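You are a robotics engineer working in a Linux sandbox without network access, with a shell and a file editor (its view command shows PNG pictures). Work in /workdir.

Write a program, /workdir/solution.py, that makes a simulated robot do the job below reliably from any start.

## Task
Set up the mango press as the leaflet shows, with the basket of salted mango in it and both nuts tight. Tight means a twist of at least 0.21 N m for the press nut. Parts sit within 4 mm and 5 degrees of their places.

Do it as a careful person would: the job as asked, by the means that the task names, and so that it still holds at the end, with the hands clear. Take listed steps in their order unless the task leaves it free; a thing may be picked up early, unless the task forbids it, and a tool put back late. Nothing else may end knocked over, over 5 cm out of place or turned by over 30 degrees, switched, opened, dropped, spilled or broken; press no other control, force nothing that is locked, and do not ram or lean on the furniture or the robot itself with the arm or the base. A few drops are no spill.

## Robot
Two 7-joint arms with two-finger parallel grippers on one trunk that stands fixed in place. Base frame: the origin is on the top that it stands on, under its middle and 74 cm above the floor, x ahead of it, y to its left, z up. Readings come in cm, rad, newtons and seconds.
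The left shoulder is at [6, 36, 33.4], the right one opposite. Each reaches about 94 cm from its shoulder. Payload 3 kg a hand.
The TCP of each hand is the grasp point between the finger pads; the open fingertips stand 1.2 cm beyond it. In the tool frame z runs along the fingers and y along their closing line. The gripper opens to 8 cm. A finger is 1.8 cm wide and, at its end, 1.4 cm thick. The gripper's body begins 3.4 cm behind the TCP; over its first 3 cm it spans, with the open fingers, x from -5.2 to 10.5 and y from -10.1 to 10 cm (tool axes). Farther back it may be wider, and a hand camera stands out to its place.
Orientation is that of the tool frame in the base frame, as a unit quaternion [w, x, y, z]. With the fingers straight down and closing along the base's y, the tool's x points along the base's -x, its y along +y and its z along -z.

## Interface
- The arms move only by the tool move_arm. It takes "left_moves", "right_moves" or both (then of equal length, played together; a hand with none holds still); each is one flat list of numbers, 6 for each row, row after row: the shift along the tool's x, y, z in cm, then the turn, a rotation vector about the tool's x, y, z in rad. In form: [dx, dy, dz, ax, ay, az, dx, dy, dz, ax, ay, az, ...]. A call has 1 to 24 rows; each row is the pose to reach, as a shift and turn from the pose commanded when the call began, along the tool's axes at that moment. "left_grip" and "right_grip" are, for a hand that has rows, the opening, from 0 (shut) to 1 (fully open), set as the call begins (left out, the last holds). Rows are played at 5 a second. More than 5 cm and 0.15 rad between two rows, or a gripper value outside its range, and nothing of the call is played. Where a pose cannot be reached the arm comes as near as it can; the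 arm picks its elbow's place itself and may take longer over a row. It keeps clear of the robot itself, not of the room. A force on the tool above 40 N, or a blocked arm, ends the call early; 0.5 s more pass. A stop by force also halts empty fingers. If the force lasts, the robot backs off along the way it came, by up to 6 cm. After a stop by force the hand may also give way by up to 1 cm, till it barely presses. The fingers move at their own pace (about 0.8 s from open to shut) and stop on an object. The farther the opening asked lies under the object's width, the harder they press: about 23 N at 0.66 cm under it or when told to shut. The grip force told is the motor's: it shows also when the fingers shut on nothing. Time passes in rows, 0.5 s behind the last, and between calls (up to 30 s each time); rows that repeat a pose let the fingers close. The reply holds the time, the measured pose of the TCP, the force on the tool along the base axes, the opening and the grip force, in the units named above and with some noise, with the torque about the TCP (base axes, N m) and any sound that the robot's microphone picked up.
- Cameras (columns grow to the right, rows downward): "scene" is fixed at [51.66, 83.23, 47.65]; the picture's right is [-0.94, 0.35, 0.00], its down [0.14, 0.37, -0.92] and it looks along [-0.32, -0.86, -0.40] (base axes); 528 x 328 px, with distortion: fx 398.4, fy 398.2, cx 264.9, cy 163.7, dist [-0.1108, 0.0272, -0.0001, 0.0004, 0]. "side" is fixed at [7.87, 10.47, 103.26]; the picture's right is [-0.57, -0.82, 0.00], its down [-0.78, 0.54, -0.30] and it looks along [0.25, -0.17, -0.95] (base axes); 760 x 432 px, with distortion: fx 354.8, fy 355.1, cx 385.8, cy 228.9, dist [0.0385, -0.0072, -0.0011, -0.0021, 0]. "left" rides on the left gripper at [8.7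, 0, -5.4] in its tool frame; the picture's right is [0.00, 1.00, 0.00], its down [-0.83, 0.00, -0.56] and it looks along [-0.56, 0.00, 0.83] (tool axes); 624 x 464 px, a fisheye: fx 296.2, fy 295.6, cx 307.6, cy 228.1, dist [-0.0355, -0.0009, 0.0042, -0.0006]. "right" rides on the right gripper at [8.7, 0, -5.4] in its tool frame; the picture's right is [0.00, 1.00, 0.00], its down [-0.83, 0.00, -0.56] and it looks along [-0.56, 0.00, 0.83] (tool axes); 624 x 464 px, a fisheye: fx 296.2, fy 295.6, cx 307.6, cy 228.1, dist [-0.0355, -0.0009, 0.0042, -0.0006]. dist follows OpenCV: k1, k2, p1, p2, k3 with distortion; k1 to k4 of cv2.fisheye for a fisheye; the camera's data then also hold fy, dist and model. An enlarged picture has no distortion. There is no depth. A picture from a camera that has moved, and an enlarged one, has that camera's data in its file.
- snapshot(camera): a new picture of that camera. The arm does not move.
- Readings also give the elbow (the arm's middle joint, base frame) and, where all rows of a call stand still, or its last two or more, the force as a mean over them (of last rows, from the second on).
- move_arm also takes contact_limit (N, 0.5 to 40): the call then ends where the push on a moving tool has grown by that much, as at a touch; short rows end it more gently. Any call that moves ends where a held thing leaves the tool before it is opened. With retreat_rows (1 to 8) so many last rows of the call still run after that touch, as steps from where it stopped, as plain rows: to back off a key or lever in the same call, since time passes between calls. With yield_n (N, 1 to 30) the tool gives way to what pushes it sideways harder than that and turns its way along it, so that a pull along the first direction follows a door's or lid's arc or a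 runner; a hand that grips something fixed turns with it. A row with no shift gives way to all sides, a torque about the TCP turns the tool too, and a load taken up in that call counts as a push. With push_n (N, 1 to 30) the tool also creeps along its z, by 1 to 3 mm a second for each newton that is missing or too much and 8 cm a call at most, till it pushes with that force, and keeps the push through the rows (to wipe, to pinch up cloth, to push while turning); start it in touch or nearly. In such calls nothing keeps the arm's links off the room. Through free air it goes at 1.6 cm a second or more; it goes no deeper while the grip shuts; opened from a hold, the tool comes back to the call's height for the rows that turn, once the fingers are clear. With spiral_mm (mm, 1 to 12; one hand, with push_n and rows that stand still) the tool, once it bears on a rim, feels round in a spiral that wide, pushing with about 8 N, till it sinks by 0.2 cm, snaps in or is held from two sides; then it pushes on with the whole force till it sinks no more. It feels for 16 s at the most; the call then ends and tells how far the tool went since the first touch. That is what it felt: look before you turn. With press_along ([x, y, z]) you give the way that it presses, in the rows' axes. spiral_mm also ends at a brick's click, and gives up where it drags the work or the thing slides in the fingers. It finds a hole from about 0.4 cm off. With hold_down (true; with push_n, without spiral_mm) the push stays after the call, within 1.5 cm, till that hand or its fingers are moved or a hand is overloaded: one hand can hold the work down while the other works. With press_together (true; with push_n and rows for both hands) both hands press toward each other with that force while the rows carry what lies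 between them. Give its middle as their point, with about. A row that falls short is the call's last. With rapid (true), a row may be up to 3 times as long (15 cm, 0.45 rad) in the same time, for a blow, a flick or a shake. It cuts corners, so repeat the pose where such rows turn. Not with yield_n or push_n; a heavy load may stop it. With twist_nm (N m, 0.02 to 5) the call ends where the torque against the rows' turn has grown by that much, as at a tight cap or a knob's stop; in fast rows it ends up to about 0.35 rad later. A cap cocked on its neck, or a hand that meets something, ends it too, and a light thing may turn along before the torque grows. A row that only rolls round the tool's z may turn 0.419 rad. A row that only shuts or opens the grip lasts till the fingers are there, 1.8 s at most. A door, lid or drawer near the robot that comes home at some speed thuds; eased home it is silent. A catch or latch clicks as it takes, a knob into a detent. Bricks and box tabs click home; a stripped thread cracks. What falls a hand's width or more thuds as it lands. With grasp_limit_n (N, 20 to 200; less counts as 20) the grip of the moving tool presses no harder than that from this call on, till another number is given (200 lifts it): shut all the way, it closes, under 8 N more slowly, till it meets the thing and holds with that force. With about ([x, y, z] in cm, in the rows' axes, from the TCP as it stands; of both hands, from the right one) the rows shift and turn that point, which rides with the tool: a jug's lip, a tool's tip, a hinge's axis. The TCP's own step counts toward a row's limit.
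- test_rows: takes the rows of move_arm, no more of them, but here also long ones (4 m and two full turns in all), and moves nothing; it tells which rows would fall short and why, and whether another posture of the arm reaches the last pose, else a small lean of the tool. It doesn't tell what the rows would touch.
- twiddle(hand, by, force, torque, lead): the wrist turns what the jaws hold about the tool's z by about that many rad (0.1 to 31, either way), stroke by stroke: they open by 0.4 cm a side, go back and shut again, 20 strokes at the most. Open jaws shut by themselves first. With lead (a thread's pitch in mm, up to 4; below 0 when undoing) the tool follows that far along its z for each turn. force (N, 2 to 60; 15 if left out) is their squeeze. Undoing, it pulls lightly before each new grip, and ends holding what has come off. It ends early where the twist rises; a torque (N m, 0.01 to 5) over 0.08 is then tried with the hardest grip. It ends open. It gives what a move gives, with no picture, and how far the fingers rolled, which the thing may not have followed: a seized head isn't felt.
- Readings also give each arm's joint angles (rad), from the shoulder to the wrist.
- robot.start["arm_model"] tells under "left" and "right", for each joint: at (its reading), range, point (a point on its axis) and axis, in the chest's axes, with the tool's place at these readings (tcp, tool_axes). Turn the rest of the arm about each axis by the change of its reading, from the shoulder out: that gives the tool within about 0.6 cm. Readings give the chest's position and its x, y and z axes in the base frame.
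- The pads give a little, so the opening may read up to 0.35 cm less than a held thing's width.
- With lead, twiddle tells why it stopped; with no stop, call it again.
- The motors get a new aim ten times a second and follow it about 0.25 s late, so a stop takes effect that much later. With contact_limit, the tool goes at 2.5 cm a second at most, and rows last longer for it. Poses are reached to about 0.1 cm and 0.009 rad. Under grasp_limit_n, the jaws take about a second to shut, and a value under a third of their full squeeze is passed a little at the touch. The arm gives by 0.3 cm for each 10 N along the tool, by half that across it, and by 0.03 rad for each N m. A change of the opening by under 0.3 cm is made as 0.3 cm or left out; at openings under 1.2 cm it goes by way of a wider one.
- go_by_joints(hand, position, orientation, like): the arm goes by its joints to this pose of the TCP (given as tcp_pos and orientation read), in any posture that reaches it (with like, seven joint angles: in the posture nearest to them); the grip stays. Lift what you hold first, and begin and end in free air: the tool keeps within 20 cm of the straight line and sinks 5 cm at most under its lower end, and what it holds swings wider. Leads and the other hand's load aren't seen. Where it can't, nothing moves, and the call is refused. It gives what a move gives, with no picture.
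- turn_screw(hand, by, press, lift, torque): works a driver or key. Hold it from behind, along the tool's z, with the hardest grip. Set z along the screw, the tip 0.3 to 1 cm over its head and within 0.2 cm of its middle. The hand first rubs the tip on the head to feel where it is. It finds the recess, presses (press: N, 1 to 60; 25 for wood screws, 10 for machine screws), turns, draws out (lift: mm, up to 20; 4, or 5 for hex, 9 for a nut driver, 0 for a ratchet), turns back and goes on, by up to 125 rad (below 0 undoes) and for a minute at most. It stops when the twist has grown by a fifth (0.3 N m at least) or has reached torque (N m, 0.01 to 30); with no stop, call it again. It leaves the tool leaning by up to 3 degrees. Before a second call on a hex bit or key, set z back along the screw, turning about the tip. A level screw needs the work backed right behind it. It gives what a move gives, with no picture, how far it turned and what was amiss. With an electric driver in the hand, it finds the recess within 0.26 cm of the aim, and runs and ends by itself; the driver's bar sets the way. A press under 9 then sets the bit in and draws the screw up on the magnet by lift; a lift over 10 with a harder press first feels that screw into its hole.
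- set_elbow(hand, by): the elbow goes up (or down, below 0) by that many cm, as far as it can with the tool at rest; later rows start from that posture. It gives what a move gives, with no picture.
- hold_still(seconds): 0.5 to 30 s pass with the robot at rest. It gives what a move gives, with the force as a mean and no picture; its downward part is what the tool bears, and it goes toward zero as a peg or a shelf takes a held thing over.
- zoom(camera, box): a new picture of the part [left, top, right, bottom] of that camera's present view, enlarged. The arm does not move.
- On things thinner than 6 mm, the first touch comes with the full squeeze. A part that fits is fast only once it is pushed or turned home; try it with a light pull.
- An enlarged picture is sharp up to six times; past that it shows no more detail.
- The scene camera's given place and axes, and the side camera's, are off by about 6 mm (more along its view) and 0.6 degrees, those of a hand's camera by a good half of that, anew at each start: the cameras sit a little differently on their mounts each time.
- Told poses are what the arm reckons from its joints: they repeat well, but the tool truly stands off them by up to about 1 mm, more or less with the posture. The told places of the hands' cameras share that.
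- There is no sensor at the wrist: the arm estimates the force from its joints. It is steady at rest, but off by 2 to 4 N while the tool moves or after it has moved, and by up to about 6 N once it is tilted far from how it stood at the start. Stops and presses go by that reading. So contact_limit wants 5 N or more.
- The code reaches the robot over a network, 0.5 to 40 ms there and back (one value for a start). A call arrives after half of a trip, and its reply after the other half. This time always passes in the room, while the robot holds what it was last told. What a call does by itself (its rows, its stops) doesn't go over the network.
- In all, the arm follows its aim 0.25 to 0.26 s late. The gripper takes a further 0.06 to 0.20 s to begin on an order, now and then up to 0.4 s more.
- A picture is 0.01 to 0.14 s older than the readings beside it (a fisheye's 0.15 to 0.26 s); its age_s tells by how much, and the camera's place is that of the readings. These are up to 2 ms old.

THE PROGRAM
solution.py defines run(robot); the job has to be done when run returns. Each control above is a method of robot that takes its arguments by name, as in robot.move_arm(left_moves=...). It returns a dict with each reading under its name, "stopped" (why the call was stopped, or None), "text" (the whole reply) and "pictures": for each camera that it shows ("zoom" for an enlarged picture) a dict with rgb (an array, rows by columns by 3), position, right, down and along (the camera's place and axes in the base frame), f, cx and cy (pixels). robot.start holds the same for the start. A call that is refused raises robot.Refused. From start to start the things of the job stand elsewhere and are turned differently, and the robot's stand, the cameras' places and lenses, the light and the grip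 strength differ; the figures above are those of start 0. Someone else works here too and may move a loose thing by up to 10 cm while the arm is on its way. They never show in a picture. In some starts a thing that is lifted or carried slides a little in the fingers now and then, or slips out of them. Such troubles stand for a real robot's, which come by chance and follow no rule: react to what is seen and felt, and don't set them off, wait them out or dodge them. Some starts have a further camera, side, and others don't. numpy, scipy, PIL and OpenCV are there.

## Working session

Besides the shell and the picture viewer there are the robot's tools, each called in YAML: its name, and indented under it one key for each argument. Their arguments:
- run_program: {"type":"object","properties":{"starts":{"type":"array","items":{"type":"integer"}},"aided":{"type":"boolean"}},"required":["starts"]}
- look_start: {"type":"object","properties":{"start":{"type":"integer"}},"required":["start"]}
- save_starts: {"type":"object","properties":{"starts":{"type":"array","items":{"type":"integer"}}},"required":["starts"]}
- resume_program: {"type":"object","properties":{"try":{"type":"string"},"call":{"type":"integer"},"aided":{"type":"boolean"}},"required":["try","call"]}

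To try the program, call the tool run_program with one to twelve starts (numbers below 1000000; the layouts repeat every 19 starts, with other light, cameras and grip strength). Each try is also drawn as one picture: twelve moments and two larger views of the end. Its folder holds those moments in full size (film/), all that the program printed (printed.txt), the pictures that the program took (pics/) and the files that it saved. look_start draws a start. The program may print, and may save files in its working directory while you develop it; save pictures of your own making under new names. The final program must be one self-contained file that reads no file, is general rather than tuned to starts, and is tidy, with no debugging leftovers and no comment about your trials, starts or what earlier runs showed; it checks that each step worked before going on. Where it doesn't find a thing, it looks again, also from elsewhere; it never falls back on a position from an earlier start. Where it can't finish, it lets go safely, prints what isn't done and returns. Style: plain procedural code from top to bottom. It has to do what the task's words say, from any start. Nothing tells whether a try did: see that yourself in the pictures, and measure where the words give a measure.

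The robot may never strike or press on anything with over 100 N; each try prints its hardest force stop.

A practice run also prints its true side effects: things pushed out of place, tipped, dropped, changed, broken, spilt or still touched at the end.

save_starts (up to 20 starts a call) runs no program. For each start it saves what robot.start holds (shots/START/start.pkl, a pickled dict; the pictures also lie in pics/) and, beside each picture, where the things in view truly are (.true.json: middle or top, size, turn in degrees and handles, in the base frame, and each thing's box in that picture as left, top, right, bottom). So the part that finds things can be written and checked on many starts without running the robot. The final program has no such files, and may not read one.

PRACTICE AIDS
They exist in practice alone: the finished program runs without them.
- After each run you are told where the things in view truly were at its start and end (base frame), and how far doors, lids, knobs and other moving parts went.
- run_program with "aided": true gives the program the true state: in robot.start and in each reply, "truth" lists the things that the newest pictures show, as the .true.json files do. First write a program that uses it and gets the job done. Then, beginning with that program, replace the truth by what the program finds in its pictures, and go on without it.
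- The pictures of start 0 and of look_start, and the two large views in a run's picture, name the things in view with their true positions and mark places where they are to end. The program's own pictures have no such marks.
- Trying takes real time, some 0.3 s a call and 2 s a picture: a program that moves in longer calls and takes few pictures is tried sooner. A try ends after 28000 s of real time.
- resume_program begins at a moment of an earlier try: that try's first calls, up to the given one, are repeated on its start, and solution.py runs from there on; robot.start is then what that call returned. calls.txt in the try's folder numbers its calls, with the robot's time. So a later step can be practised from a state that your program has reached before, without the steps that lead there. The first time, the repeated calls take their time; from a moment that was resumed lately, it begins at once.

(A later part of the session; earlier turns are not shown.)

```bash
cd /workdir && ls && wc -l src/*.py && cat mk.sh && cat src/a_head.py
```

```text
a.png
a.txt
b.png
b.txt
col.pkl
ds.py
explore5.py
final_v1.py
final_v2.py
layouts.pkl
lib0.py
m.png
m2.png
meas.py
mk.sh
mkt.sh
mont.py
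mounts.pkl
o1.txt
o2.txt
pics
plancheck.py
probe.py
rep.sh
runs
seat.pkl
shots
solution.py
src
src_old
src_v2
start0
sub.py
t_102.py
t_107.py
t_80.py
t_axis.py
t_bar.py
t_base.py
t_bias.py
t_cal.py
t_col.py
t_col2.py
t_col3.py
t_col4.py
t_col5.py
t_col6.py
t_det.py
t_det2.py
t_dims.py
t_el.py
t_held.py
t_lyfp.py
t_map.py
t_ov.py
t_plan.py
t_plan2.py
t_plan3.py
t_press.py
t_prof.py
t_proj.py
t_reg.py
t_seat.py
t_set.py
t_show.py
t_sup.py
t_sv.py
t_tilt.py
t_up.py
t_up2.py
t_w.py
tbl.py
un.py
  172 src/a_head.py
  122 src/aided_job.py
   52 src/aided_survey.py
  331 src/b_arm.py
  397 src/c_vision.py
  423 src/d_job.py
   25 src/t_check.py
   35 src/t_curve.py
   16 src/t_elb.py
   24 src/t_elbow.py
   17 src/t_elbow2.py
   24 src/t_flip.py
   37 src/t_lay.py
    8 src/t_lift.py
   21 src/t_park.py
   27 src/t_reach.py
   16 src/t_rim.py
   18 src/t_rim2.py
   20 src/t_twist.py
   26 src/t_weak.py
   82 src/z_dev.py
 1893 total
#!/bin/bash
# mk.sh dev | final
cd /workdir; cat src/a_head.py src/b_arm.py src/c_vision.py src/d_job.py > solution.py
[ "$1" = dev ] && cat src/z_dev.py >> solution.py
python3 -c "import solution" && rm -rf __pycache__ && wc -l solution.py
"""Sets up the mango press: dish, basket, plate, block, bar, then both nuts tight.

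The hand cameras find each thing by laying a model of its edges on the picture. A part is
measured again before the grasp, in the fingers, and on its seat; what went wrong is redone.

Lengths are in cm, angles in rad, poses are 4 x 4 matrices in the base frame.
A part's frame lies in the middle of its foot, with z up.
"""
from itertools import product
from types import SimpleNamespace as Record

import cv2
import numpy as np
from scipy.spatial.transform import Rotation

DEG = np.pi / 180
HANDS = ("left", "right")
SIDE = {"left": 1, "right": -1}
SHOULDER = {"left": np.array([6.0, 36.0, 33.4]), "right": np.array([6.0, -36.0, 33.4])}
FLIP = np.diag([-1.0, 1.0, -1.0, 1.0])  # a tool that points straight down
WRIST = 20.7  # from the grasp point back to the wrist
ROWS = 24  # of one call, at the most
TRAVEL = 21.0  # a height at which the empty hand clears the press
SURE = 0.35  # the least merit of a fit that counts as seen

BOARD_TOP = 0.8
POST = 7.8  # from the middle of the bed to each post
POST_TOP = 16.5
NUT_SEAT = 15.4
PITCH_MM = 1.25
TIGHT_NM = 0.24  # the 0.21 N m of a tight nut, and a margin for the reading's noise

# A shape is a list of tiers: (x, y, size, bottom, top). The size is a radius or a
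# pair of half lengths.
SHAPES = {
    "board": [(0, 0, (12.0, 33.0), 0, 0.8)],
    "bed": [(0, 0, (6.6, 10.8), 0.05, 2.6)]
    + [(0, y, *tier) for y in (-POST, POST) for tier in ((0.8, 2.6, 12.97), (0.4, 12.97, 15.6))],
    "dish": [(0, 0, 5.2, 0.25, 2.57)],
    "basket": [(0, 0, 4.0, 0.05, 6.95)],
    "plate": [(0, 0, 3.6, 0.12, 0.8), (0, 0, 1.1, 0.8, 2.82)],
    "block": [(0, 0, 2.0, 0.05, 4.36), (0, 0, 0.6, 4.4, 5.25)],
    "bar": [(0, 0, (9.8, 1.4), 0, 1.6)],
    "nut": [(0, 0, 1.47, 0.4, 1.38), (0, 0, 0.88, 0.04, 0.35)],
    "upturned nut": [(0, 0, 1.5, 0.08, 0.92), (0, 0, 0.88, 1.05, 1.36)],
}

# Further edges on top faces: (x, y, size, z).
MARKS = {
    "dish": [(0, 0, 5.0, 2.6)],
    "basket": [(0, 0, 3.75, 7.0)],
    "plate": [(0, 0, 0.9, 3.0)],
    "block": [(0, 0, 0.4, 5.4)],
    "bar": [(-POST, 0, 0.55, 1.6), (0, 0, 0.7, 1.6), (POST, 0, 0.55, 1.6)],
    "nut": [(0, 0, 0.42, 1.38), (0, 0, 0.5, 0.04)],
    "upturned nut": [(0, 0, 0.5, 1.36)],
}

# The colour seen from above, with the board as white: the ranges of its hue (degrees from red)
# and of its saturation.
GREY, BROWN, BRASS = ((-180, 180), (0, 0.14)), ((10, 52), (0.12, 2)), ((66, 100), (0.2, 2))
TINTS = {"board": ((-180, 180), (0, 0.45)), "bed": GREY, "dish": GREY, "basket": ((72, 150), (0.14, 2)),
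         "plate": ((52, 69), (0.2, 2)), "block": BROWN, "bar": BROWN, "nut": BRASS, "upturned nut": BRASS}

# How each part is taken and set down.
#   grip: height of the grasp point over its foot
#   width: of the part between the pads
#   offsets: of its middle from the grasp point, along the tool's x and y
#   leans, yaw_step: the leans of the hand and the step between its yaws at the pick, in degrees
#   yaws: of the hand at the press, in degrees
#   entry, seat: height of its foot where it meets the press and where it comes to rest
PARTS = {
    "dish": Record(height=2.6, grip=2.1, width=0.3, offsets=[(0, 5.1), (0, -5.1)],
                   leans=(0,), yaw_step=15, yaws=(-105, -90, -75, 75, 90, 105), entry=3.4, seat=2.9),
    "basket": Record(height=7.0, grip=6.5, width=0.3, offsets=[(0, 3.88), (0, -3.88)],
                     leans=(0,), yaw_step=15, yaws=(-105, -90, -75, 75, 90, 105), entry=4.6, seat=3.3),
    "plate": Record(height=3.0, grip=2.5, width=2.2, offsets=[(0, 0)],
                    leans=(0, -10, 10, -20, 20), yaw_step=15, yaws=(-130, -50, 50, 130), entry=10.3, seat=8.5),
    "block": Record(height=5.4, grip=3.6, width=4.0, offsets=[(0, 0)],
                    leans=(0, -12, 12, -24, 24), yaw_step=15, yaws=(-130, -50, 50, 130), entry=11.5, seat=9.3),
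    "bar": Record(height=1.6, grip=1.4, width=2.8, offsets=[(x, 0) for x in (0, -3, 3, -5.5, 5.5, -8, 8)],
                  leans=(0, -8, 8, -14, 14), yaw_step=180, yaws=(-90, 90), entry=POST_TOP, seat=13.8),
    "nut": Record(height=1.4, grip=1.35, width=2.9, offsets=[(0, 0)],
                  leans=range(-30, 21, 10), yaw_step=5, yaws=range(-180, 180, 30), entry=POST_TOP, seat=16.1),
}

# How a part that lies on its side is stood up: the hand's yaw to its axis, its first and its last lean.
RIGHTINGS = {"block": [(0, 42, -20), (180, 20, -42)],
             "nut": [(0, 16, -16), (0, 32, 0), (180, 16, -16), (180, 0, -32)]}


class Trouble(Exception):
    """A step cannot be finished."""


# ---------------------------------------------------------------- geometry

def frame(x=0.0, y=0.0, z=0.0, yaw=0.0):
    c, s = np.cos(yaw), np.sin(yaw)
    return np.array([[c, -s, 0, x], [s, c, 0, y], [0, 0, 1, z], [0, 0, 0, 1]])


def nudge(shift_and_turn):
    pose = frame(*shift_and_turn[:3])
    pose[:3, :3] = Rotation.from_rotvec(shift_and_turn[3:]).as_matrix()
    return pose


def pitch(angle):
    return nudge([0, 0, 0, 0, angle, 0])


def inverse(pose):
    return np.linalg.inv(pose)


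def apply(pose, points):
    return points @ pose[:3, :3].T + pose[:3, 3]


def turn_of(pose):
    return Rotation.from_matrix(pose[:3, :3]).as_rotvec()


def yaw_of(pose):
    return np.arctan2(pose[1, 0], pose[0, 0])


def tilt_of(pose):
    return np.arccos(min(1.0, abs(pose[2, 2])))


def on_its_side(pose):
    return tilt_of(pose) > 60 * DEG


def wrap(angle):
    return (angle + np.pi) % (2 * np.pi) - np.pi


def apart(a, b):
    """Level distance between two poses."""
    return np.linalg.norm(a[:2, 3] - b[:2, 3])


def at_height(pose, z):
    return frame(z=z - pose[2, 3]) @ pose


def drawn_back(pose, z):
    """The tool's pose, moved along its own axis to that height."""
    return pose @ frame(z=(z - pose[2, 3]) / pose[2, 2])


def outline(size, spacing):
    """Points round a circle or a rectangle, and their outward normals."""
    if np.isscalar(size):
        count = 4 * max(3, round(np.pi * size / 2 / spacing))
        angles = (np.arange(count) + 0.5) * 2 * np.pi / count
        normals = np.stack([np.cos(angles), np.sin(angles), 0 * angles], -1)
        return size * normals, normals
    points, normals = [], []
    for axis in (0, 1):
        count = max(3, round(2 * size[1 - axis] / spacing))
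        for sign in (-1, 1):
            normal = sign * np.eye(3)[axis]
            for along in ((np.arange(count) + 0.5) * 2 / count - 1) * size[1 - axis]:
                points.append(size[axis] * normal + along * np.eye(3)[1 - axis])
                normals.append(normal)
    return np.array(points), np.array(normals)
```

```bash
cd /workdir && cat src/b_arm.py
```

```text
# ---------------------------------------------------------------- moving the arms

def call(job, control, **arguments):
    """Gives the robot's reply and keeps its readings. A refused call counts as stopped."""
    try:
        reply = getattr(job.robot, control)(**arguments)
    except job.robot.Refused as refusal:
        return {"stopped": f"{control} was refused ({refusal})"}
    if "left_tcp_pos" in reply:
        job.readings = reply
    return reply


def tool(job, hand):
    w, x, y, z = job.readings[hand + "_orientation"]
    pose = frame(*job.readings[hand + "_tcp_pos"])
    pose[:3, :3] = Rotation.from_quat([x, y, z, w]).as_matrix()
    return pose


def opening(job, hand):
    return job.readings[hand + "_opening"]


def azimuth(hand, pose):
    x, y = pose[:2, 3] - SHOULDER[hand][:2]
    return np.arctan2(y, x)


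def wrist_turn(hand, pose):
    """How far the last joint stands from the middle of its range at this pose."""
    return wrap(yaw_of(pose @ FLIP) - azimuth(hand, pose) + SIDE[hand] * 45 * DEG)


def upright_joints(hand, pose):
    """The joint angles that reach this pose with the elbow straight up."""
    out = np.linalg.norm(pose[:2, 3] - SHOULDER[hand][:2]) - 8.8
    up = pose[2, 3] + WRIST - SHOULDER[hand][2]
    span = np.hypot(out, up)
    lean = np.arctan2(out, up) - np.arccos(np.clip((span ** 2 - 476) / (65.4 * span), -1, 1))
    bend = np.arccos(np.clip((span ** 2 - 2614) / 2570, -1, 1))
    shoulder, elbow = lean - 0.255, bend + 0.467
    return [-SIDE[hand] * azimuth(hand, pose), shoulder, 0.0, elbow, 0.0, np.pi - shoulder - elbow,
            SIDE[hand] * wrist_turn(hand, pose) - 45 * DEG]


def between(hand, start, goal, step, turn_step=0.13):
    """Poses along the straight way, turning the way that the wrist's range allows."""
    spin = (azimuth(hand, goal) + wrist_turn(hand, goal)
            - azimuth(hand, start) - wrist_turn(hand, start))
    lean = turn_of(frame(yaw=-spin) @ goal @ inverse(start))
    shift = goal[:3, 3] - start[:3, 3]
    count = 1 + int(max(np.linalg.norm(shift) / step, (abs(spin) + np.linalg.norm(lean)) / turn_step))
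    poses = []
    for t in np.arange(1, count + 1) / count:
        pose = frame(yaw=t * spin) @ nudge(np.r_[0, 0, 0, t * lean]) @ start
        pose[:3, 3] = start[:3, 3] + t * shift
        poses.append(pose)
    return poses


def rows_for(start, poses):
    """The poses as rows for move_arm, counted from the start."""
    rows, last = [], np.zeros(3)
    for pose in poses:
        relative = inverse(start) @ pose
        turn = turn_of(relative)
        if np.linalg.norm(turn - last) > np.pi:
            turn = turn - 2 * np.pi * turn / np.linalg.norm(turn)
        rows += [float(value) for value in (*relative[:3, 3], *turn)]
        last = turn
    return rows


def play(job, hand, poses, **options):
    """Runs through the poses in one call; tells why the arm stopped early, or None."""
    return call(job, "move_arm", **{hand + "_moves": rows_for(tool(job, hand), poses)}, **options)["stopped"]


def move(job, hand, goal, step=3.0, **options):
    """Goes straight to the goal; tells why the arm stopped early, or None."""
    for _ in range(6):
        poses = between(hand, tool(job, hand), goal, step)
        stopped = play(job, hand, poses[:ROWS], **options)
        if stopped:
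            return stopped
        if len(poses) <= ROWS:
            break
    return "the arm fell short" if np.linalg.norm(tool(job, hand)[:3, 3] - goal[:3, 3]) > 0.7 else None


def roll(job, hand, angle, step=0.41, **options):
    """Turns the hand about its own axis; tells why it stopped early, or None."""
    angles = np.linspace(0, angle, 2 + int(abs(angle) / step))[1:]
    rows = [float(value) for each in angles for value in (0, 0, 0, 0, 0, each)]
    return call(job, "move_arm", **{hand + "_moves": rows}, **options)["stopped"]


def unwind(job, hand):
    """Rolls the hand till its last joint is in the middle of its range."""
    return roll(job, hand, SIDE[hand] * (job.readings[hand + "_joint angles"][6] + 45 * DEG))


def settle(job, hand, goal):
    """Takes out what is left of the error after a move."""
    for _ in range(3):
        error = inverse(tool(job, hand)) @ goal
        if np.linalg.norm(error[:3, 3]) < 0.03 and np.linalg.norm(turn_of(error)) < 0.003:
            break
        stopped = move(job, hand, goal, step=0.5)
        if stopped:
            return stopped
    return None


def set_jaws(job, hand, width, force=200):
    """Opens or shuts the fingers where the hand stands, with that force at the most."""
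    order = {hand + "_moves": [0.0] * 6, hand + "_grip": float(np.clip(width / 8, 0, 1))}
    call(job, "move_arm", grasp_limit_n=force, **order)


def rise(job, hand, z, step=2.0):
    """Draws the hand back along its fingers to that height, unless it is there already."""
    here = tool(job, hand)
    return move(job, hand, drawn_back(here, z), step) if here[2, 3] < z - 0.5 else None


def swing_to(job, hand, goal, posture):
    """Goes to the goal by the joints, into the posture nearest to this one."""
    x, y, z, w = Rotation.from_matrix(goal[:3, :3]).as_quat().tolist()
    return call(job, "go_by_joints", hand=hand, position=goal[:3, 3].tolist(), orientation=[w, x, y, z],
                like=[float(angle) for angle in posture])["stopped"]


def elbow_astray(job, hand):
    """Whether the upper arm is twisted, so that the elbow would swing far out as the arm draws back."""
    way = azimuth(hand, tool(job, hand) @ frame(z=-WRIST))
    x, y, _ = job.readings[hand + "_elbow"] - SHOULDER[hand]
    swing = max(abs(y * np.cos(way) - x * np.sin(way)), 16 * abs(job.readings[hand + "_joint angles"][2]))
    return swing > (4 if hand == "right" else 10)


def straighten_elbow(job, hand):
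    """Brings the elbow upright, with the hand high enough to sink a little on the way."""
    stopped = rise(job, hand, TRAVEL + 6)
    if not stopped and swing_to(job, hand, tool(job, hand), upright_joints(hand, tool(job, hand))):
        return call(job, "set_elbow", hand=hand, by=20)["stopped"]
    return stopped


def travel(job, hand, goal):
    """Takes the empty hand over the press to a pose in free air, in legs that keep the elbow in check."""
    stopped = rise(job, hand, TRAVEL)
    for _ in range(12):
        if not stopped and elbow_astray(job, hand):
            stopped = straighten_elbow(job, hand)
        poses = between(hand, tool(job, hand), goal, 3.5)
        leg = 4 if elbow_astray(job, hand) else 8
        if stopped or len(poses) <= leg:
            break
        stopped = play(job, hand, poses[:min(len(poses) - 3, leg)])
    return stopped or move(job, hand, goal, 3.5)


def must(stopped, doing):
    if stopped:
        raise Trouble(f"while {doing}: {stopped.split(';')[0]}")


def pointing_down(x, y, z, yaw):
    return frame(x, y, z, yaw) @ FLIP


def aside(hand):
    return pointing_down(58, 26 * SIDE[hand], 39, 0)


def other(hand):
    return "left" if hand == "right" else "right"


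# ---------------------------------------------------------------- planning

def carry_height(name):
    return max(TRAVEL, POST_TOP + 2.0 + PARTS[name].grip)


def free_width(name):
    return PARTS[name].width + 2.0


def obstacles(job, but=None):
    """Points on all that the hand has to keep clear of: the parts, the leaflet and the robot's mast."""
    things = [("bed", job.bed)] + job.loose + [(name, job.bed @ pose) for name, pose in job.built]
    points = [apply(pose, outline(size, 0.5)[0] + [x, y, z])
              for name, pose in things if pose is not but
              for x, y, size, bottom, top in SHAPES[name] for z in np.arange(top, bottom, -3)]
    if but is not None and but[2, 3] < BOARD_TOP / 2:
        points.append(apply(job.board, outline(SHAPES["board"][0][2], 0.5)[0] + [0, 0, BOARD_TOP]))
    y, z = (grid.ravel() for grid in np.meshgrid(np.arange(-36.0, 37), np.arange(0.0, 27)))
    leaflet = apply(job.board, np.stack([12.8 + 0.53 * z, y, z], -1))
    mast = [outline(size, 0.5)[0] + [0, 0, z] for size, z in ((5.8, 6), ((7.8, 2.4), 12), (2.0, 20), (2.0, 30))]
    return np.vstack(points + mast + [leaflet])


def clearance(hand, pose, width, points):
    """The least gap between those points and the hand and wrist at this pose."""
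    in_hand = apply(inverse(pose), points)
    in_arm = apply(frame(yaw=azimuth(hand, pose) - yaw_of(pose @ FLIP)), in_hand)
    in_finger = np.where([False, True, False], np.abs(in_hand) - width / 2, in_hand)
    # Each piece: its range in x and in y, a rounding, and how far it reaches along z.
    pieces = [
        (in_finger, (-0.9, 0.9), (-1.0, 1.4), 0, 1.2),
        (in_finger, (-1.2, 1.2), (-1.0, 2.8), 0, -0.6),
        (in_hand, (-2.6, 2.6), (-10.2, 10.2), 0, -3.4),
        (in_hand, (0.0, 10.6), (-1.7, 1.7), 0, -3.4),
        (in_hand, (-5.3, 0.0), (-1.7, 1.7), 0, -4.5),
        (in_hand, (0.0, 0.0), (0.0, 4.2), 5.0, -9.0),
        (in_arm, (0.0, 10.0), (-3.0, 3.0), 5.5, -15.0),
    ]
    gaps = []
    for local, (x0, x1), (y0, y1), rounding, low in pieces:
        beyond = np.maximum(np.maximum([x0, y0] - local[:, :2], local[:, :2] - [x1, y1]), 0)
        gaps.append(np.maximum(np.linalg.norm(beyond, axis=1) - rounding, local[:, 2] - low).min())
    return min(gaps)


def clears_wall(job, hand, pose):
    """Neither the right elbow nor the wrist may come near the wall beside the table."""
    lean = 32.7 * np.sin(upright_joints(hand, pose)[1] + 0.255)
    elbow, wrist = SHOULDER[hand][1] + lean * np.sin(azimuth(hand, pose)), (pose @ frame(z=-WRIST))[1, 3]
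    return hand == "left" or min(elbow, wrist) > job.board[1, 3] - 48.5


def in_reach(job, hand, waypoints):
    """Whether the hand can go through these poses from where it is."""
    start = last = tool(job, hand)
    if last[2, 3] < TRAVEL - 0.5:
        waypoints = [drawn_back(last, TRAVEL)] + waypoints
    poses = []
    for pose in waypoints:
        if abs(wrist_turn(hand, pose)) > 155 * DEG:
            return False
        if not all(clears_wall(job, hand, on_way) for on_way in between(hand, last, pose, 5.0, 9.0)):
            return False
        poses += between(hand, last, pose, 99.0, 1.5)
        last = pose
    reply = call(job, "test_rows", **{hand + "_moves": rows_for(start, poses)})
    return not reply["stopped"] and "fall short" not in reply["text"]


def awkwardness(hand, pose, width, points):
    """A cost for working at this pose; infinite where the hand has no room."""
    room = clearance(hand, pose, width, points)
    if room < 0.4:
        return np.inf
    distance = np.linalg.norm((pose @ frame(z=-WRIST))[:2, 3] - SHOULDER[hand][:2])
    return (4 / min(room, 3.0) + (wrist_turn(hand, pose) / (100 * DEG)) ** 2
            + max(0, 36 - distance, distance - 66) / 3 + 10 * (distance < 32))


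def carries(job, name, place, seat):
    """The ways to take a part to its seat: the hand, its hold, and its yaw at both ends."""
    part, width, points = PARTS[name], free_width(name), obstacles(job, but=place)
    for hand, (x, y), lean in product(HANDS, part.offsets, part.leans):
        grip = part.grip + 1.2 * (np.cos(lean * DEG) - 1) + 0.9 * abs(np.sin(lean * DEG))
        hold = pitch(lean * DEG) @ frame(x, y, grip) @ FLIP
        seats = [frame(*seat[:3, 3], yaw * DEG) for yaw in part.yaws]
        rests = [job.bed @ turned @ inverse(hold) for turned in seats]
        rest_costs = [awkwardness(hand, rest, width, points[points[:, 2] > rest[2, 3]]) for rest in rests]
        for yaw in np.arange(0, 360, part.yaw_step) * DEG:
            grasp = place @ frame(yaw=yaw) @ inverse(hold)
            cost = awkwardness(hand, grasp, width, points) + x ** 2 / 12 + max(x, 0) / 4 + abs(lean) / 5
            for turned, rest, rest_cost in zip(seats, rests, rest_costs):
                swing = abs(wrap(yaw_of(turned) - yaw - yaw_of(place))) * (3 if name == "bar" else 0.2)
                yield Record(cost=cost + rest_cost + swing, hand=hand, hold=hold, first_hold=hold,
                             grasp=grasp, rest=rest, seat=turned)


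def rightings(job, name, place):
    """The ways to stand up a part that lies on its side: the hand takes it leaning one way and leans over."""
    _, _, _, bottom, top = SHAPES[name][0]
    middle, points = frame(z=0.25) @ place @ frame(z=(bottom + top) / 2), obstacles(job, but=place)
    for hand, (yaw, *leans) in product(HANDS, RIGHTINGS[name]):
        grasp, rest = (middle @ pitch((lean - 90) * DEG) @ pointing_down(0, 0, 0, yaw * DEG) for lean in leans)
        cost = sum(awkwardness(hand, pose, free_width(name), points) for pose in (grasp, rest))
        yield Record(cost=cost, hand=hand, grasp=grasp, rest=rest)


def choose(job, name, ways):
    """The handiest of those ways that an arm can follow. Those like one tried in vain come last."""
    ways, height = [way for way in ways if way.cost < np.inf], carry_height(name)
    for way in ways:
        way.name = name
        way.cost += (way.hand != job.hand) / 2
        way.cost += 10 * sum(way.hand == old.hand and np.abs(way.grasp - old.grasp).max() < 0.5 for old in job.tried)
    ways.sort(key=lambda way: way.cost)
    for hand in dict.fromkeys(way.hand for way in ways):
        take_turn(job, hand)
        failed = []
        for way in ways:
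            if way.hand != hand or any(pose is way.grasp or pose is way.rest for pose in failed):
                continue
            above = drawn_back(way.grasp, height)
            if not in_reach(job, hand, [above, way.grasp]):
                failed.append(way.grasp)
            elif not in_reach(job, hand, [above, at_height(way.rest, height), way.rest]):
                failed.append(way.rest)
            else:
                return way
    job.loose = []
    raise Trouble(f"neither hand can get at the {name}")


def take_turn(job, hand):
    """Makes this the working hand; the other one waits aside."""
    idle = other(hand)
    if np.linalg.norm(tool(job, idle)[:3, 3] - aside(idle)[:3, 3]) > 1:
        must(travel(job, idle, aside(idle)), f"taking the {idle} arm aside")
    job.hand = hand


def go_to(job, options):
    """Takes the first hand that can follow its waypoints to the first of them, and names it."""
    for hand, waypoints in options:
        take_turn(job, hand)
        if in_reach(job, hand, waypoints) and not travel(job, hand, waypoints[0]):
            return hand
    return None
```

```bash
cd /workdir && cat src/c_vision.py
```

```text
# ---------------------------------------------------------------- seeing

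def look(job, hand):
    call(job, "hold_still", seconds=0.5)
    picture = call(job, "snapshot", camera=hand)["pictures"][hand]
    return make_view(picture, job.mount[hand], job.white[hand], tool(job, hand), opening(job, hand))


def make_view(picture, mount, white, tool_pose, width):
    """A picture with the camera's true place, a map of its texture and the shape of the hand in it."""
    told = np.eye(4)
    told[:3] = np.column_stack([picture[key] for key in ("right", "down", "along", "position")])
    image = cv2.GaussianBlur(picture["rgb"].astype(np.float32), (0, 0), 0.6)
    slope = [cv2.Sobel(image, -1, *axis) / 8 for axis in ((1, 0), (0, 1))]
    busy = np.sqrt((slope[0] ** 2 + slope[1] ** 2).mean(-1)) / (image.mean(-1) + 25)
    hand = [(0, 0, (2.6, 10.2), -12.0, -3.4)]
    for sign in (-1, 1):
        hand += [(0, sign * (width / 2 + 0.7), (0.9, 0.7), -0.7, 1.2),
                 (0, sign * (width / 2 + 1.7), (1.1, 1.2), -3.4, -0.6)]
    return Record(lens=picture, image=image, busy=busy, white=white, eye=told @ mount, tool=tool_pose, hand=hand)


def project(view, points):
    """Where the points show in the fisheye picture."""
    x, y, z = np.moveaxis(apply(inverse(view.eye), points), -1, 0)
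    lens, off_axis = view.lens, np.hypot(x, y) + 1e-9
    angle = np.arctan2(off_axis, z)
    scale = angle * np.polyval([*lens["dist"][::-1], 1], np.minimum(angle, 1.3) ** 2) / off_axis
    return np.stack([lens["cx"] + lens["f"] * x * scale, lens["cy"] + lens["fy"] * y * scale], -1)


def sample(image, pixels):
    pixels = pixels.astype(np.float32)
    return cv2.remap(image, pixels[..., 0], pixels[..., 1], cv2.INTER_LINEAR, borderMode=cv2.BORDER_REPLICATE)


def behind(points, eye, tiers, pose, margin):
    """Which of the points this shape hides from the eye."""
    start = apply(inverse(pose), points)
    ray = apply(inverse(pose), eye[:3, 3]) - start + 1e-9
    hidden = np.zeros(start.shape[:-1], bool)
    for x, y, size, bottom, top in tiers:
        half = np.r_[np.broadcast_to(size, 2), (top - bottom) / 2] + margin
        offset = start - [x, y, (top + bottom) / 2]
        crossings = (-offset - half * np.sign(ray)) / ray, (-offset + half * np.sign(ray)) / ray
        first, last = np.maximum(crossings[0].max(-1), 0), np.minimum(crossings[1].min(-1), 1)
        hit = first < last
        if np.isscalar(size):
            nearest = -(offset * ray)[..., :2].sum(-1) / (ray[..., :2] ** 2).sum(-1)
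            closest = offset + np.clip(nearest, first, last)[..., None] * ray
            hit &= np.linalg.norm(closest[..., :2], axis=-1) < half[0]
        hidden |= hit
    return hidden


def in_sight(view, points, screens):
    """Which of the points the picture shows; screens are the things that may hide them."""
    pixels = project(view, points)
    height, width = view.image.shape[:2]
    shown = ((pixels > 4) & (pixels < [width - 5, height - 5])).all(-1)
    shown &= np.linalg.norm(pixels - [width / 2, height / 2], axis=-1) < 0.485 * width
    shown &= ~behind(points, view.eye, view.hand, view.tool, 0.1)
    for name, pose in screens:
        shown &= ~behind(points, view.eye, SHAPES[name], pose, 0.15)
    return shown


def edges(view, name, pose):
    """Points on the edges that this part turns to the camera, and their directions."""
    camera = apply(inverse(pose), view.eye[:3, 3])
    spacing = np.clip(np.linalg.norm(camera) / 60, 0.15, 0.6)
    points, directions = [], []
    rings = list(MARKS.get(name, []))
    for x, y, size, bottom, top in SHAPES[name]:
        rings += [(x, y, size, bottom), (x, y, size, top)]
        across = camera[:2] - [x, y]
        if np.isscalar(size) and np.linalg.norm(across) > 1.2 * size:
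            heights = np.arange(bottom + spacing, top - spacing / 2, spacing)
            for sign in (-1, 1):
                angle = np.arctan2(across[1], across[0]) + sign * np.arccos(size / np.linalg.norm(across))
                points += [(x + size * np.cos(angle), y + size * np.sin(angle), z) for z in heights]
                directions += [(0, 0, 1)] * len(heights)
    for x, y, size, z in rings:
        ring, normals = outline(size, spacing)
        points += list(ring + [x, y, z])
        directions += list(np.cross([0, 0, 1], normals))
    points, directions = np.array(points), np.array(directions)
    shown = ~behind(apply(pose, points), view.eye, SHAPES[name], pose, -0.02)
    return points[shown], directions[shown]


def edge_marks(view, name, pose_at, guess, screens, reach):
    """Looks across each edge of the model for edges in the picture.

    Gives their offsets in pixels, their strengths, and how the offsets change with the
    numbers that set the pose.
    """
    pose = pose_at(guess)
    points, directions = edges(view, name, pose)
    shown = in_sight(view, apply(pose, points), screens)
    points, directions = points[shown], directions[shown]
    if not shown.any():
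        return np.zeros((0, 5)), np.zeros((0, 5)), np.zeros((0, len(guess)))
    pixels = project(view, apply(pose, points))
    along = project(view, apply(pose, points + 0.01 * directions)) - pixels
    along /= np.linalg.norm(along, axis=1, keepdims=True) + 1e-9
    across = along[:, ::-1] * [1, -1]
    slopes = np.stack([((project(view, apply(pose_at(guess + step), points)) - pixels) * across).sum(1)
                       for step in 1e-4 * np.eye(len(guess))], -1) / 1e-4
    offsets = np.arange(-reach - 7, reach + 7.1, 0.5)
    lines = pixels[:, None] + offsets[:, None] * across[:, None]
    colours = np.mean([sample(view.image, lines + step * along[:, None]) for step in (-1.2, 0, 1.2)], 0)
    change = np.sqrt(((colours[:, 2:] - colours[:, :-2]) ** 2).mean(-1))
    contrast = change / (colours[:, 1:-1].mean(-1) + 25)
    # A true outline is plain on one side at least, which the granite's specks are not.
    busy = cv2.blur(sample(view.busy, lines[:, 1:-1]), (7, 1))
    clutter = np.minimum(busy[:, 3:-23], busy[:, 23:-3])
    before, here, after = change[:, 12:-14], change[:, 13:-13], change[:, 14:-12]
    contrast = contrast[:, 13:-13] * ((here > before) & (here >= after))
    strengths = contrast ** 2 / (contrast ** 2 + 0.02 ** 2 + (2 * clutter) ** 2)
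    places = offsets[14:-14] + 0.25 * (after - before) / np.maximum(2 * here - before - after, 1e-6)
    best = np.argsort(-strengths, axis=1)[:, :5]
    return np.take_along_axis(places, best, 1), np.take_along_axis(strengths, best, 1), slopes


def agreement(places, strengths, expected, blur):
    """How well each edge in the picture bears out the offset that is expected of it."""
    return strengths * np.exp(-0.5 * ((places - expected[..., None]) / blur) ** 2)


def fit(sights, spread, reach=8, search=True):
    """The numbers, each about 0 within its spread, that lay the models on the pictures.

    A sight is (view, name, pose as a function of the numbers, screens). Also gives the
    share of the edges that was found and how many points were in sight.
    """
    spread = np.asarray(spread, float)
    guess = np.zeros(len(spread))
    for reach, blurs in ((reach, np.geomspace(2.5 if search else reach / 2, 1, 8)), (4, (1.0, 0.8, 0.7, 0.7))):
        marks = [edge_marks(view, name, pose_at, guess, screens, reach) for view, name, pose_at, screens in sights]
        places, strengths, slopes = (np.concatenate(column) for column in zip(*marks))
        if len(places) < 12:
            return guess, 0.0, len(places)
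        steps = np.zeros((1, len(spread)))
        if search:
            steps = np.random.default_rng(0).normal(size=(600, len(spread))) * spread
            steps[0] = 0
            merit = agreement(places, strengths, steps @ slopes.T, 1.5).max(-1).mean(-1)
            steps, search = steps[np.argsort(-merit)[:12]], False
        for blur in blurs:
            weights = agreement(places, strengths, steps @ slopes.T, blur) ** 2
            normal = np.einsum("sn,ni,nj->sij", weights.max(-1), slopes, slopes) + np.diag(spread ** -2)
            targets = (weights * places).sum(-1) / (weights.sum(-1) + 1e-12)
            pull = (weights.max(-1) * targets) @ slopes - guess / spread ** 2
            steps = np.linalg.solve(normal, pull[..., None])[..., 0]
        support = agreement(places, strengths, steps @ slopes.T, 0.8).max(-1).mean(-1)
        best = np.argmax(support - 0.002 * (((guess + steps) / spread) ** 2).sum(-1))
        guess = guess + steps[best]
    return guess, support[best], len(places)


def refine(view, name, pose, screens, spread, reach=8):
    """The part's pose, free by that spread in each of its six ways, and the fit's support."""
    spread = np.maximum(spread, 1e-5)
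    change, support, _ = fit([(view, name, lambda change: pose @ nudge(change), screens)], spread, reach)
    return pose @ nudge(change), support


def tinted(view, pixels, name):
    """Which of the pixels have the look of this thing's top face. The bed's granite is speckled."""
    red, green, blue = np.moveaxis(np.log((sample(view.image, pixels) + 8) / view.white), -1, 0)
    hue, saturation = np.arctan2(green - blue, red - green) / DEG, np.hypot(green - blue, red - green)
    (h0, h1), (s0, s1) = TINTS[name]
    fits = (h0 <= hue) & (hue <= h1) & (s0 <= saturation) & (saturation <= s1)
    if name == "bed":
        fits &= sample(cv2.medianBlur(view.busy, 5), pixels) > 0.02
    return fits


def top_face(name):
    """Points spread over the top of the thing's widest tier."""
    _, _, size, _, top = SHAPES[name][0]
    return np.vstack([outline(share * np.asarray(size)[()], 0.2)[0] for share in (0.55, 0.85)]) + [0, 0, top]


def board_colour(view, board):
    """How the board's white comes out in this camera, with green as 1."""
    face = apply(board, top_face("board"))
    colours = sample(view.image, project(view, face)[None])[0][in_sight(view, face, [])] + 8
    return np.median(colours / colours[:, 1:2], 0)


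def scan(view, name, foot, yaws, area, screens, count):
    """The likeliest poses of a thing that stands at this height, by its top face seen from above.

    The area is (x from, x to, y from, y to).
    """
    _, _, size, _, top = SHAPES[name][0]
    cell = 0.2 if np.min(size) < 6 else 0.5
    xs, ys = np.arange(*area[:2], cell), np.arange(*area[2:], cell)
    grid = np.stack(np.broadcast_arrays(xs[:, None], ys, foot + top), -1)
    shown = in_sight(view, grid, screens).astype(np.float32)
    pixels = project(view, grid)
    image = sample(cv2.GaussianBlur(view.image, (0, 0), 4 * cell), pixels)
    dx, dy = (cv2.Sobel(image, -1, *axis) / 8 for axis in ((0, 1), (1, 0)))
    power = (dx ** 2 + dy ** 2).mean(-1) + (0.025 * (image.mean(-1) + 25)) ** 2
    layers = [(dx ** 2 - dy ** 2).mean(-1) / power, (2 * dx * dy).mean(-1) / power, 1, tinted(view, pixels, name)]
    layers = [(layer * shown).astype(np.float32) for layer in layers]
    rings = [(0, 0, size)] + [mark[:3] for mark in MARKS.get(name, []) if abs(mark[3] - top) < 0.1]
    half = int(np.linalg.norm(size) / cell) + 2
    best, best_yaw = np.zeros(shown.shape), np.zeros(shown.shape)
    for yaw in yaws:
        kernels = np.zeros((5, 2 * half + 1, 2 * half + 1), np.float32)
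        for x, y, ring in rings:
            points, normals = outline(ring, cell / 2)
            nx, ny, _ = apply(frame(yaw=yaw), normals).T
            cells = tuple(np.rint(apply(frame(yaw=yaw), points + [x, y, 0])[:, :2].T / cell + half).astype(int))
            for kernel, weight in zip(kernels, (nx ** 2 - ny ** 2, 2 * nx * ny, 1)):
                np.add.at(kernel, cells, weight / np.sqrt(len(points)))
        face = apply(frame(yaw=yaw), top_face(name))
        np.add.at(kernels[3], tuple(np.rint(face[:, :2].T / cell + half).astype(int)), 1 / len(face))
        kernels[:3] /= kernels[2].sum()
        a, b, seen, tint = (cv2.filter2D(layer, -1, kernel, borderType=cv2.BORDER_CONSTANT)
                            for layer, kernel in zip(layers, kernels))
        score = (a + b) / np.maximum(seen, 0.7) * (0.3 + 0.7 * np.minimum(1, tint / np.maximum(seen, 0.5)))
        best, best_yaw = np.maximum(best, score), np.where(score > best, yaw, best_yaw)
    peaks = np.argwhere((best == cv2.dilate(best, np.ones((9, 9)))) & (best > 0.1))
    peaks = sorted(map(tuple, peaks), key=lambda peak: -best[peak])[:count]
    return [(frame(xs[i], ys[j], foot, best_yaw[i, j]), best[i, j]) for i, j in peaks]


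def tint_share(view, name, pose, screens):
    """How much of the thing's top face shows, and in its own colour."""
    face = apply(pose, top_face(name))
    shown = in_sight(view, face, screens)
    return (tinted(view, project(view, face)[None], name)[0] & shown).sum() / max(shown.sum(), 0.5 * len(face))


def merit(view, name, pose, screens, support):
    """How sure it is that the thing stands there: by its edges, its colour and its dark holes."""
    sure = support * min(1, 0.2 + tint_share(view, name, pose, screens) * (2 if name == "basket" else 1))
    if name in ("bar", "nut", "upturned nut") and not on_its_side(pose):
        spots, red = np.vstack([outline(0.2, 1)[0], np.zeros(3)]), view.image[..., 0]
        holes = apply(pose, np.array([spots + [x, y, z] for x, y, _, z in MARKS[name] if z > 1]))
        face = np.median(sample(red, project(view, apply(pose, top_face(name)))[None]))
        sure *= 0.3 + 0.7 * np.mean(sample(red, project(view, holes)).min(-1) < 0.8 * face)
    return sure


def standing(job):
    """The press and all that is on it."""
    return [("bed", job.bed)] + [(name, job.bed @ pose) for name, pose in job.built]


def tipped(view, name, pose, way, tilt):
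    """A level part tipped that way by that angle, and still where this view shows it."""
    _, _, size, bottom, top = SHAPES[name][0]
    guess = pose @ frame(yaw=way) @ pitch(tilt) @ frame(yaw=0 if np.isscalar(size) else -way)
    guess[2, 3] += pose[2, 3] - apply(guess, outline(size, 0.5)[0])[:, 2].min()
    old = apply(pose, np.array([0, 0, top])) - view.eye[:3, 3]
    new = apply(guess, np.array([0, 0, top - (top - bottom) * (1 - np.cos(tilt)) / 2])) - view.eye[:3, 3]
    return frame(*(old * new[2] / old[2] - new)) @ guess


def locate(job, view, name, guess, screens, spread):
    """Lays the model of a loose part on the picture, near the guess. Gives its pose and merit.

    A part that has fallen may be upside down, lie on its side or lean on its neighbour.
    """
    size = SHAPES[name][0][2]
    x, y, _ = np.abs(apply(inverse(job.board), guess[:3, 3]))
    ground = BOARD_TOP if x < 12.5 and y < 33.5 else 0
    turn = 0 if np.isscalar(size) else spread / 12
    reach = round(np.clip(2.5 * spread * view.lens["f"] / np.linalg.norm(view.eye[:3, 3] - guess[:3, 3]), 5, 18))
    if tilt_of(guess) < 2 * DEG:
        level = frame(*guess[:2, 3], ground, yaw_of(guess))
        hits = []
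        for shape in (name, "upturned nut") if name == job.upset == "nut" else (name,):
            pose, support = refine(view, shape, level, screens, [spread, spread, 0.03, 0, 0, turn], reach)
            hits.append((pose, merit(view, shape, pose, screens, support)))
        return max(hits, key=lambda hit: hit[1])
    if on_its_side(guess):
        pose, spreads = at_height(guess, ground + size), np.array([0.03, spread, spread, 0.1, 0, 0])
    else:
        pose, spreads = guess, np.array([spread, spread, 0.2, 0.07, 0.07, turn])
    for scale in (1, 0.4):
        pose, support = refine(view, name, pose, screens, scale * spreads, reach)
    rests = abs(apply(pose, outline(size, 0.5)[0])[:, 2].min() - ground) < 0.6
    return pose, rests * (merit(view, name, pose, screens, support) - (0 if name == "nut" else 0.08))


def find(job, view, name, screens):
    """Searches the work area for a part. Gives poses and merits, the best first."""
    def judged(guess):
        pose, sure = locate(job, view, name, guess, screens, 0.35)
        ray = view.eye[:3, 3] - pose[:3, 3]
        return pose, sure * min(1, ray[2] / np.linalg.norm(ray) / 0.7) ** 2

    x, y = job.board[:2, 3]
    yaws = np.arange(0, 180, 4) * DEG if name == "bar" else [0]
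    guesses = scan(view, name, BOARD_TOP, yaws, (x - 25, x + 19, y - 46, y + 46), screens, 6)
    found = sorted((judged(guess) for guess, _ in guesses), key=lambda hit: -hit[1])
    if found and found[0][1] < 0.5:
        tips = [(way, 13) for way in range(0, 360, 45) if name != "nut"]
        if name == job.upset and name in RIGHTINGS:
            tips += [(way, 90) for way in range(0, 360, 20)]
        found += [judged(tipped(view, name, pose, way * DEG, tilt * DEG))
                  for pose, sure in found[:2] for way, tilt in tips if sure > 0.12 or tilt == 90]
    return sorted(found, key=lambda hit: -hit[1])


def calibrate(views, bed, board):
    """Finds how the camera sits on the hand from its views of the bed and the board.

    The numbers are six for the camera, three each for the bed and the board, and three
    for the arm's own error in each view.
    """
    def pose_at(index, base, first):
        def pose(t):
            eye, (x, y, yaw) = views[index].eye, t[first:first + 3]
            arm = frame(*t[12 + 3 * index:15 + 3 * index])
            return eye @ inverse(eye @ nudge(t[:6])) @ arm @ base @ frame(x, y, 0, yaw)
        return pose

    sights = [(view, "bed", pose_at(i, bed, 6), []) for i, view in enumerate(views)]
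    sights += [(view, "board", pose_at(i, board, 9), [("bed", bed)]) for i, view in enumerate(views)]
    spread = [0.25, 0.25, 0.6] + [0.006] * 3 + [0.5, 0.5, 0.02] * 2 + [0.02] * 3 * len(views)
    t, support, _ = fit(sights, spread, 18, search=False)
    return nudge(t[:6]), bed @ frame(t[6], t[7], 0, t[8]), board @ frame(t[9], t[10], 0, t[11]), support


def find_base(views, name):
    """Finds the board or the bare bed in these views, or gives None."""
    foot, step = (0, 2) if name == "board" else (BOARD_TOP, 5)
    best, most = None, SURE
    for view in views:
        for guess, _ in scan(view, name, foot, np.arange(-20, 21, step) * DEG, (0, 65, -60, 60), [], 3):
            fits = [refine(each, name, guess, [], [0.7, 0.7, 0.03, 0, 0, 0.03], 14) for each in views]
            sure = np.mean([merit(each, name, pose, [], support) for each, (pose, support) in zip(views, fits)])
            if sure > most:
                best, most = at_height(fits[0][0], foot), sure
    return best


def fit_press(job, view, guess, screens, spread):
    """Lays the model of the press as built so far on the picture. Gives the bed's pose and the support."""
    base = at_height(guess, BOARD_TOP)
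    pieces = [("bed", np.eye(4))] + job.built
    sights = [(view, name, lambda t, piece=piece: base @ frame(*t) @ piece,
               screens + [(kind, base @ pose) for kind, pose in pieces if pose is not piece])
              for name, piece in pieces]
    t, support, _ = fit(sights, [spread, spread, 0.06, spread / 20], 8 if spread < 0.3 else 18)
    return base @ frame(*t), support


def track_press(job, view, screens):
    """Notes where the press stands now. Tells whether it could be made out."""
    bed, support = fit_press(job, view, job.bed, screens, 0.15)
    if support < 0.45:
        x, y = job.bed[:2, 3]
        yaws = yaw_of(job.bed) + np.arange(-30, 31, 5) * DEG
        for guess, _ in scan(view, "bed", BOARD_TOP, yaws, (x - 15, x + 15, y - 20, y + 20), screens, 3):
            rough, _ = fit_press(job, view, guess, screens, 0.7)
            elsewhere, better = fit_press(job, view, rough, screens, 0.15)
            if better > max(support + 0.03, 0.42):
                bed, support = elsewhere, better
    if support > SURE:
        job.bed = bed
    return support > SURE


def see_held(view, name, hold):
    """How the part lies in the fingers, and the fit's support. The long bar may have swivelled far."""
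    def fitted(guess):
        t, support, _ = fit([(view, name, lambda t: view.tool @ nudge(t) @ guess, [])], spread, 18)
        return nudge(t) @ guess, support

    spread = [0.15, 0.08, 0.3, 0.004] + ([0.02, 0.03] if name == "bar" else [0.008, 1e-5])
    fits = [fitted(hold)]
    if name == "bar" and fits[0][1] < 0.6:
        fits += [fitted(pitch(angle) @ hold) for angle in np.arange(-28, 29, 4) * DEG]
    return max(fits, key=lambda each: each[1])


def is_upturned(view, hold):
    """Whether the held nut shows the boss on its underside."""
    return see_held(view, "upturned nut", hold)[1] > see_held(view, "nut", hold)[1] - 0.03


def shows_seated(job, view, name, seat):
    """Whether the picture shows the part on its seat on the press."""
    if not track_press(job, view, [(name, job.bed @ seat)]):
        return False
    pose, support = refine(view, name, job.bed @ seat, standing(job), [0.1, 0.1, 0.3, 0.02, 0.02, 0.01], 14)
    error = inverse(job.bed @ seat) @ pose
    return (support > 0.42 and tint_share(view, name, pose, []) > 0.2
            and apart(error, np.eye(4)) < 0.4 and error[2, 3] < 0.45 and tilt_of(error) < 5 * DEG)
```

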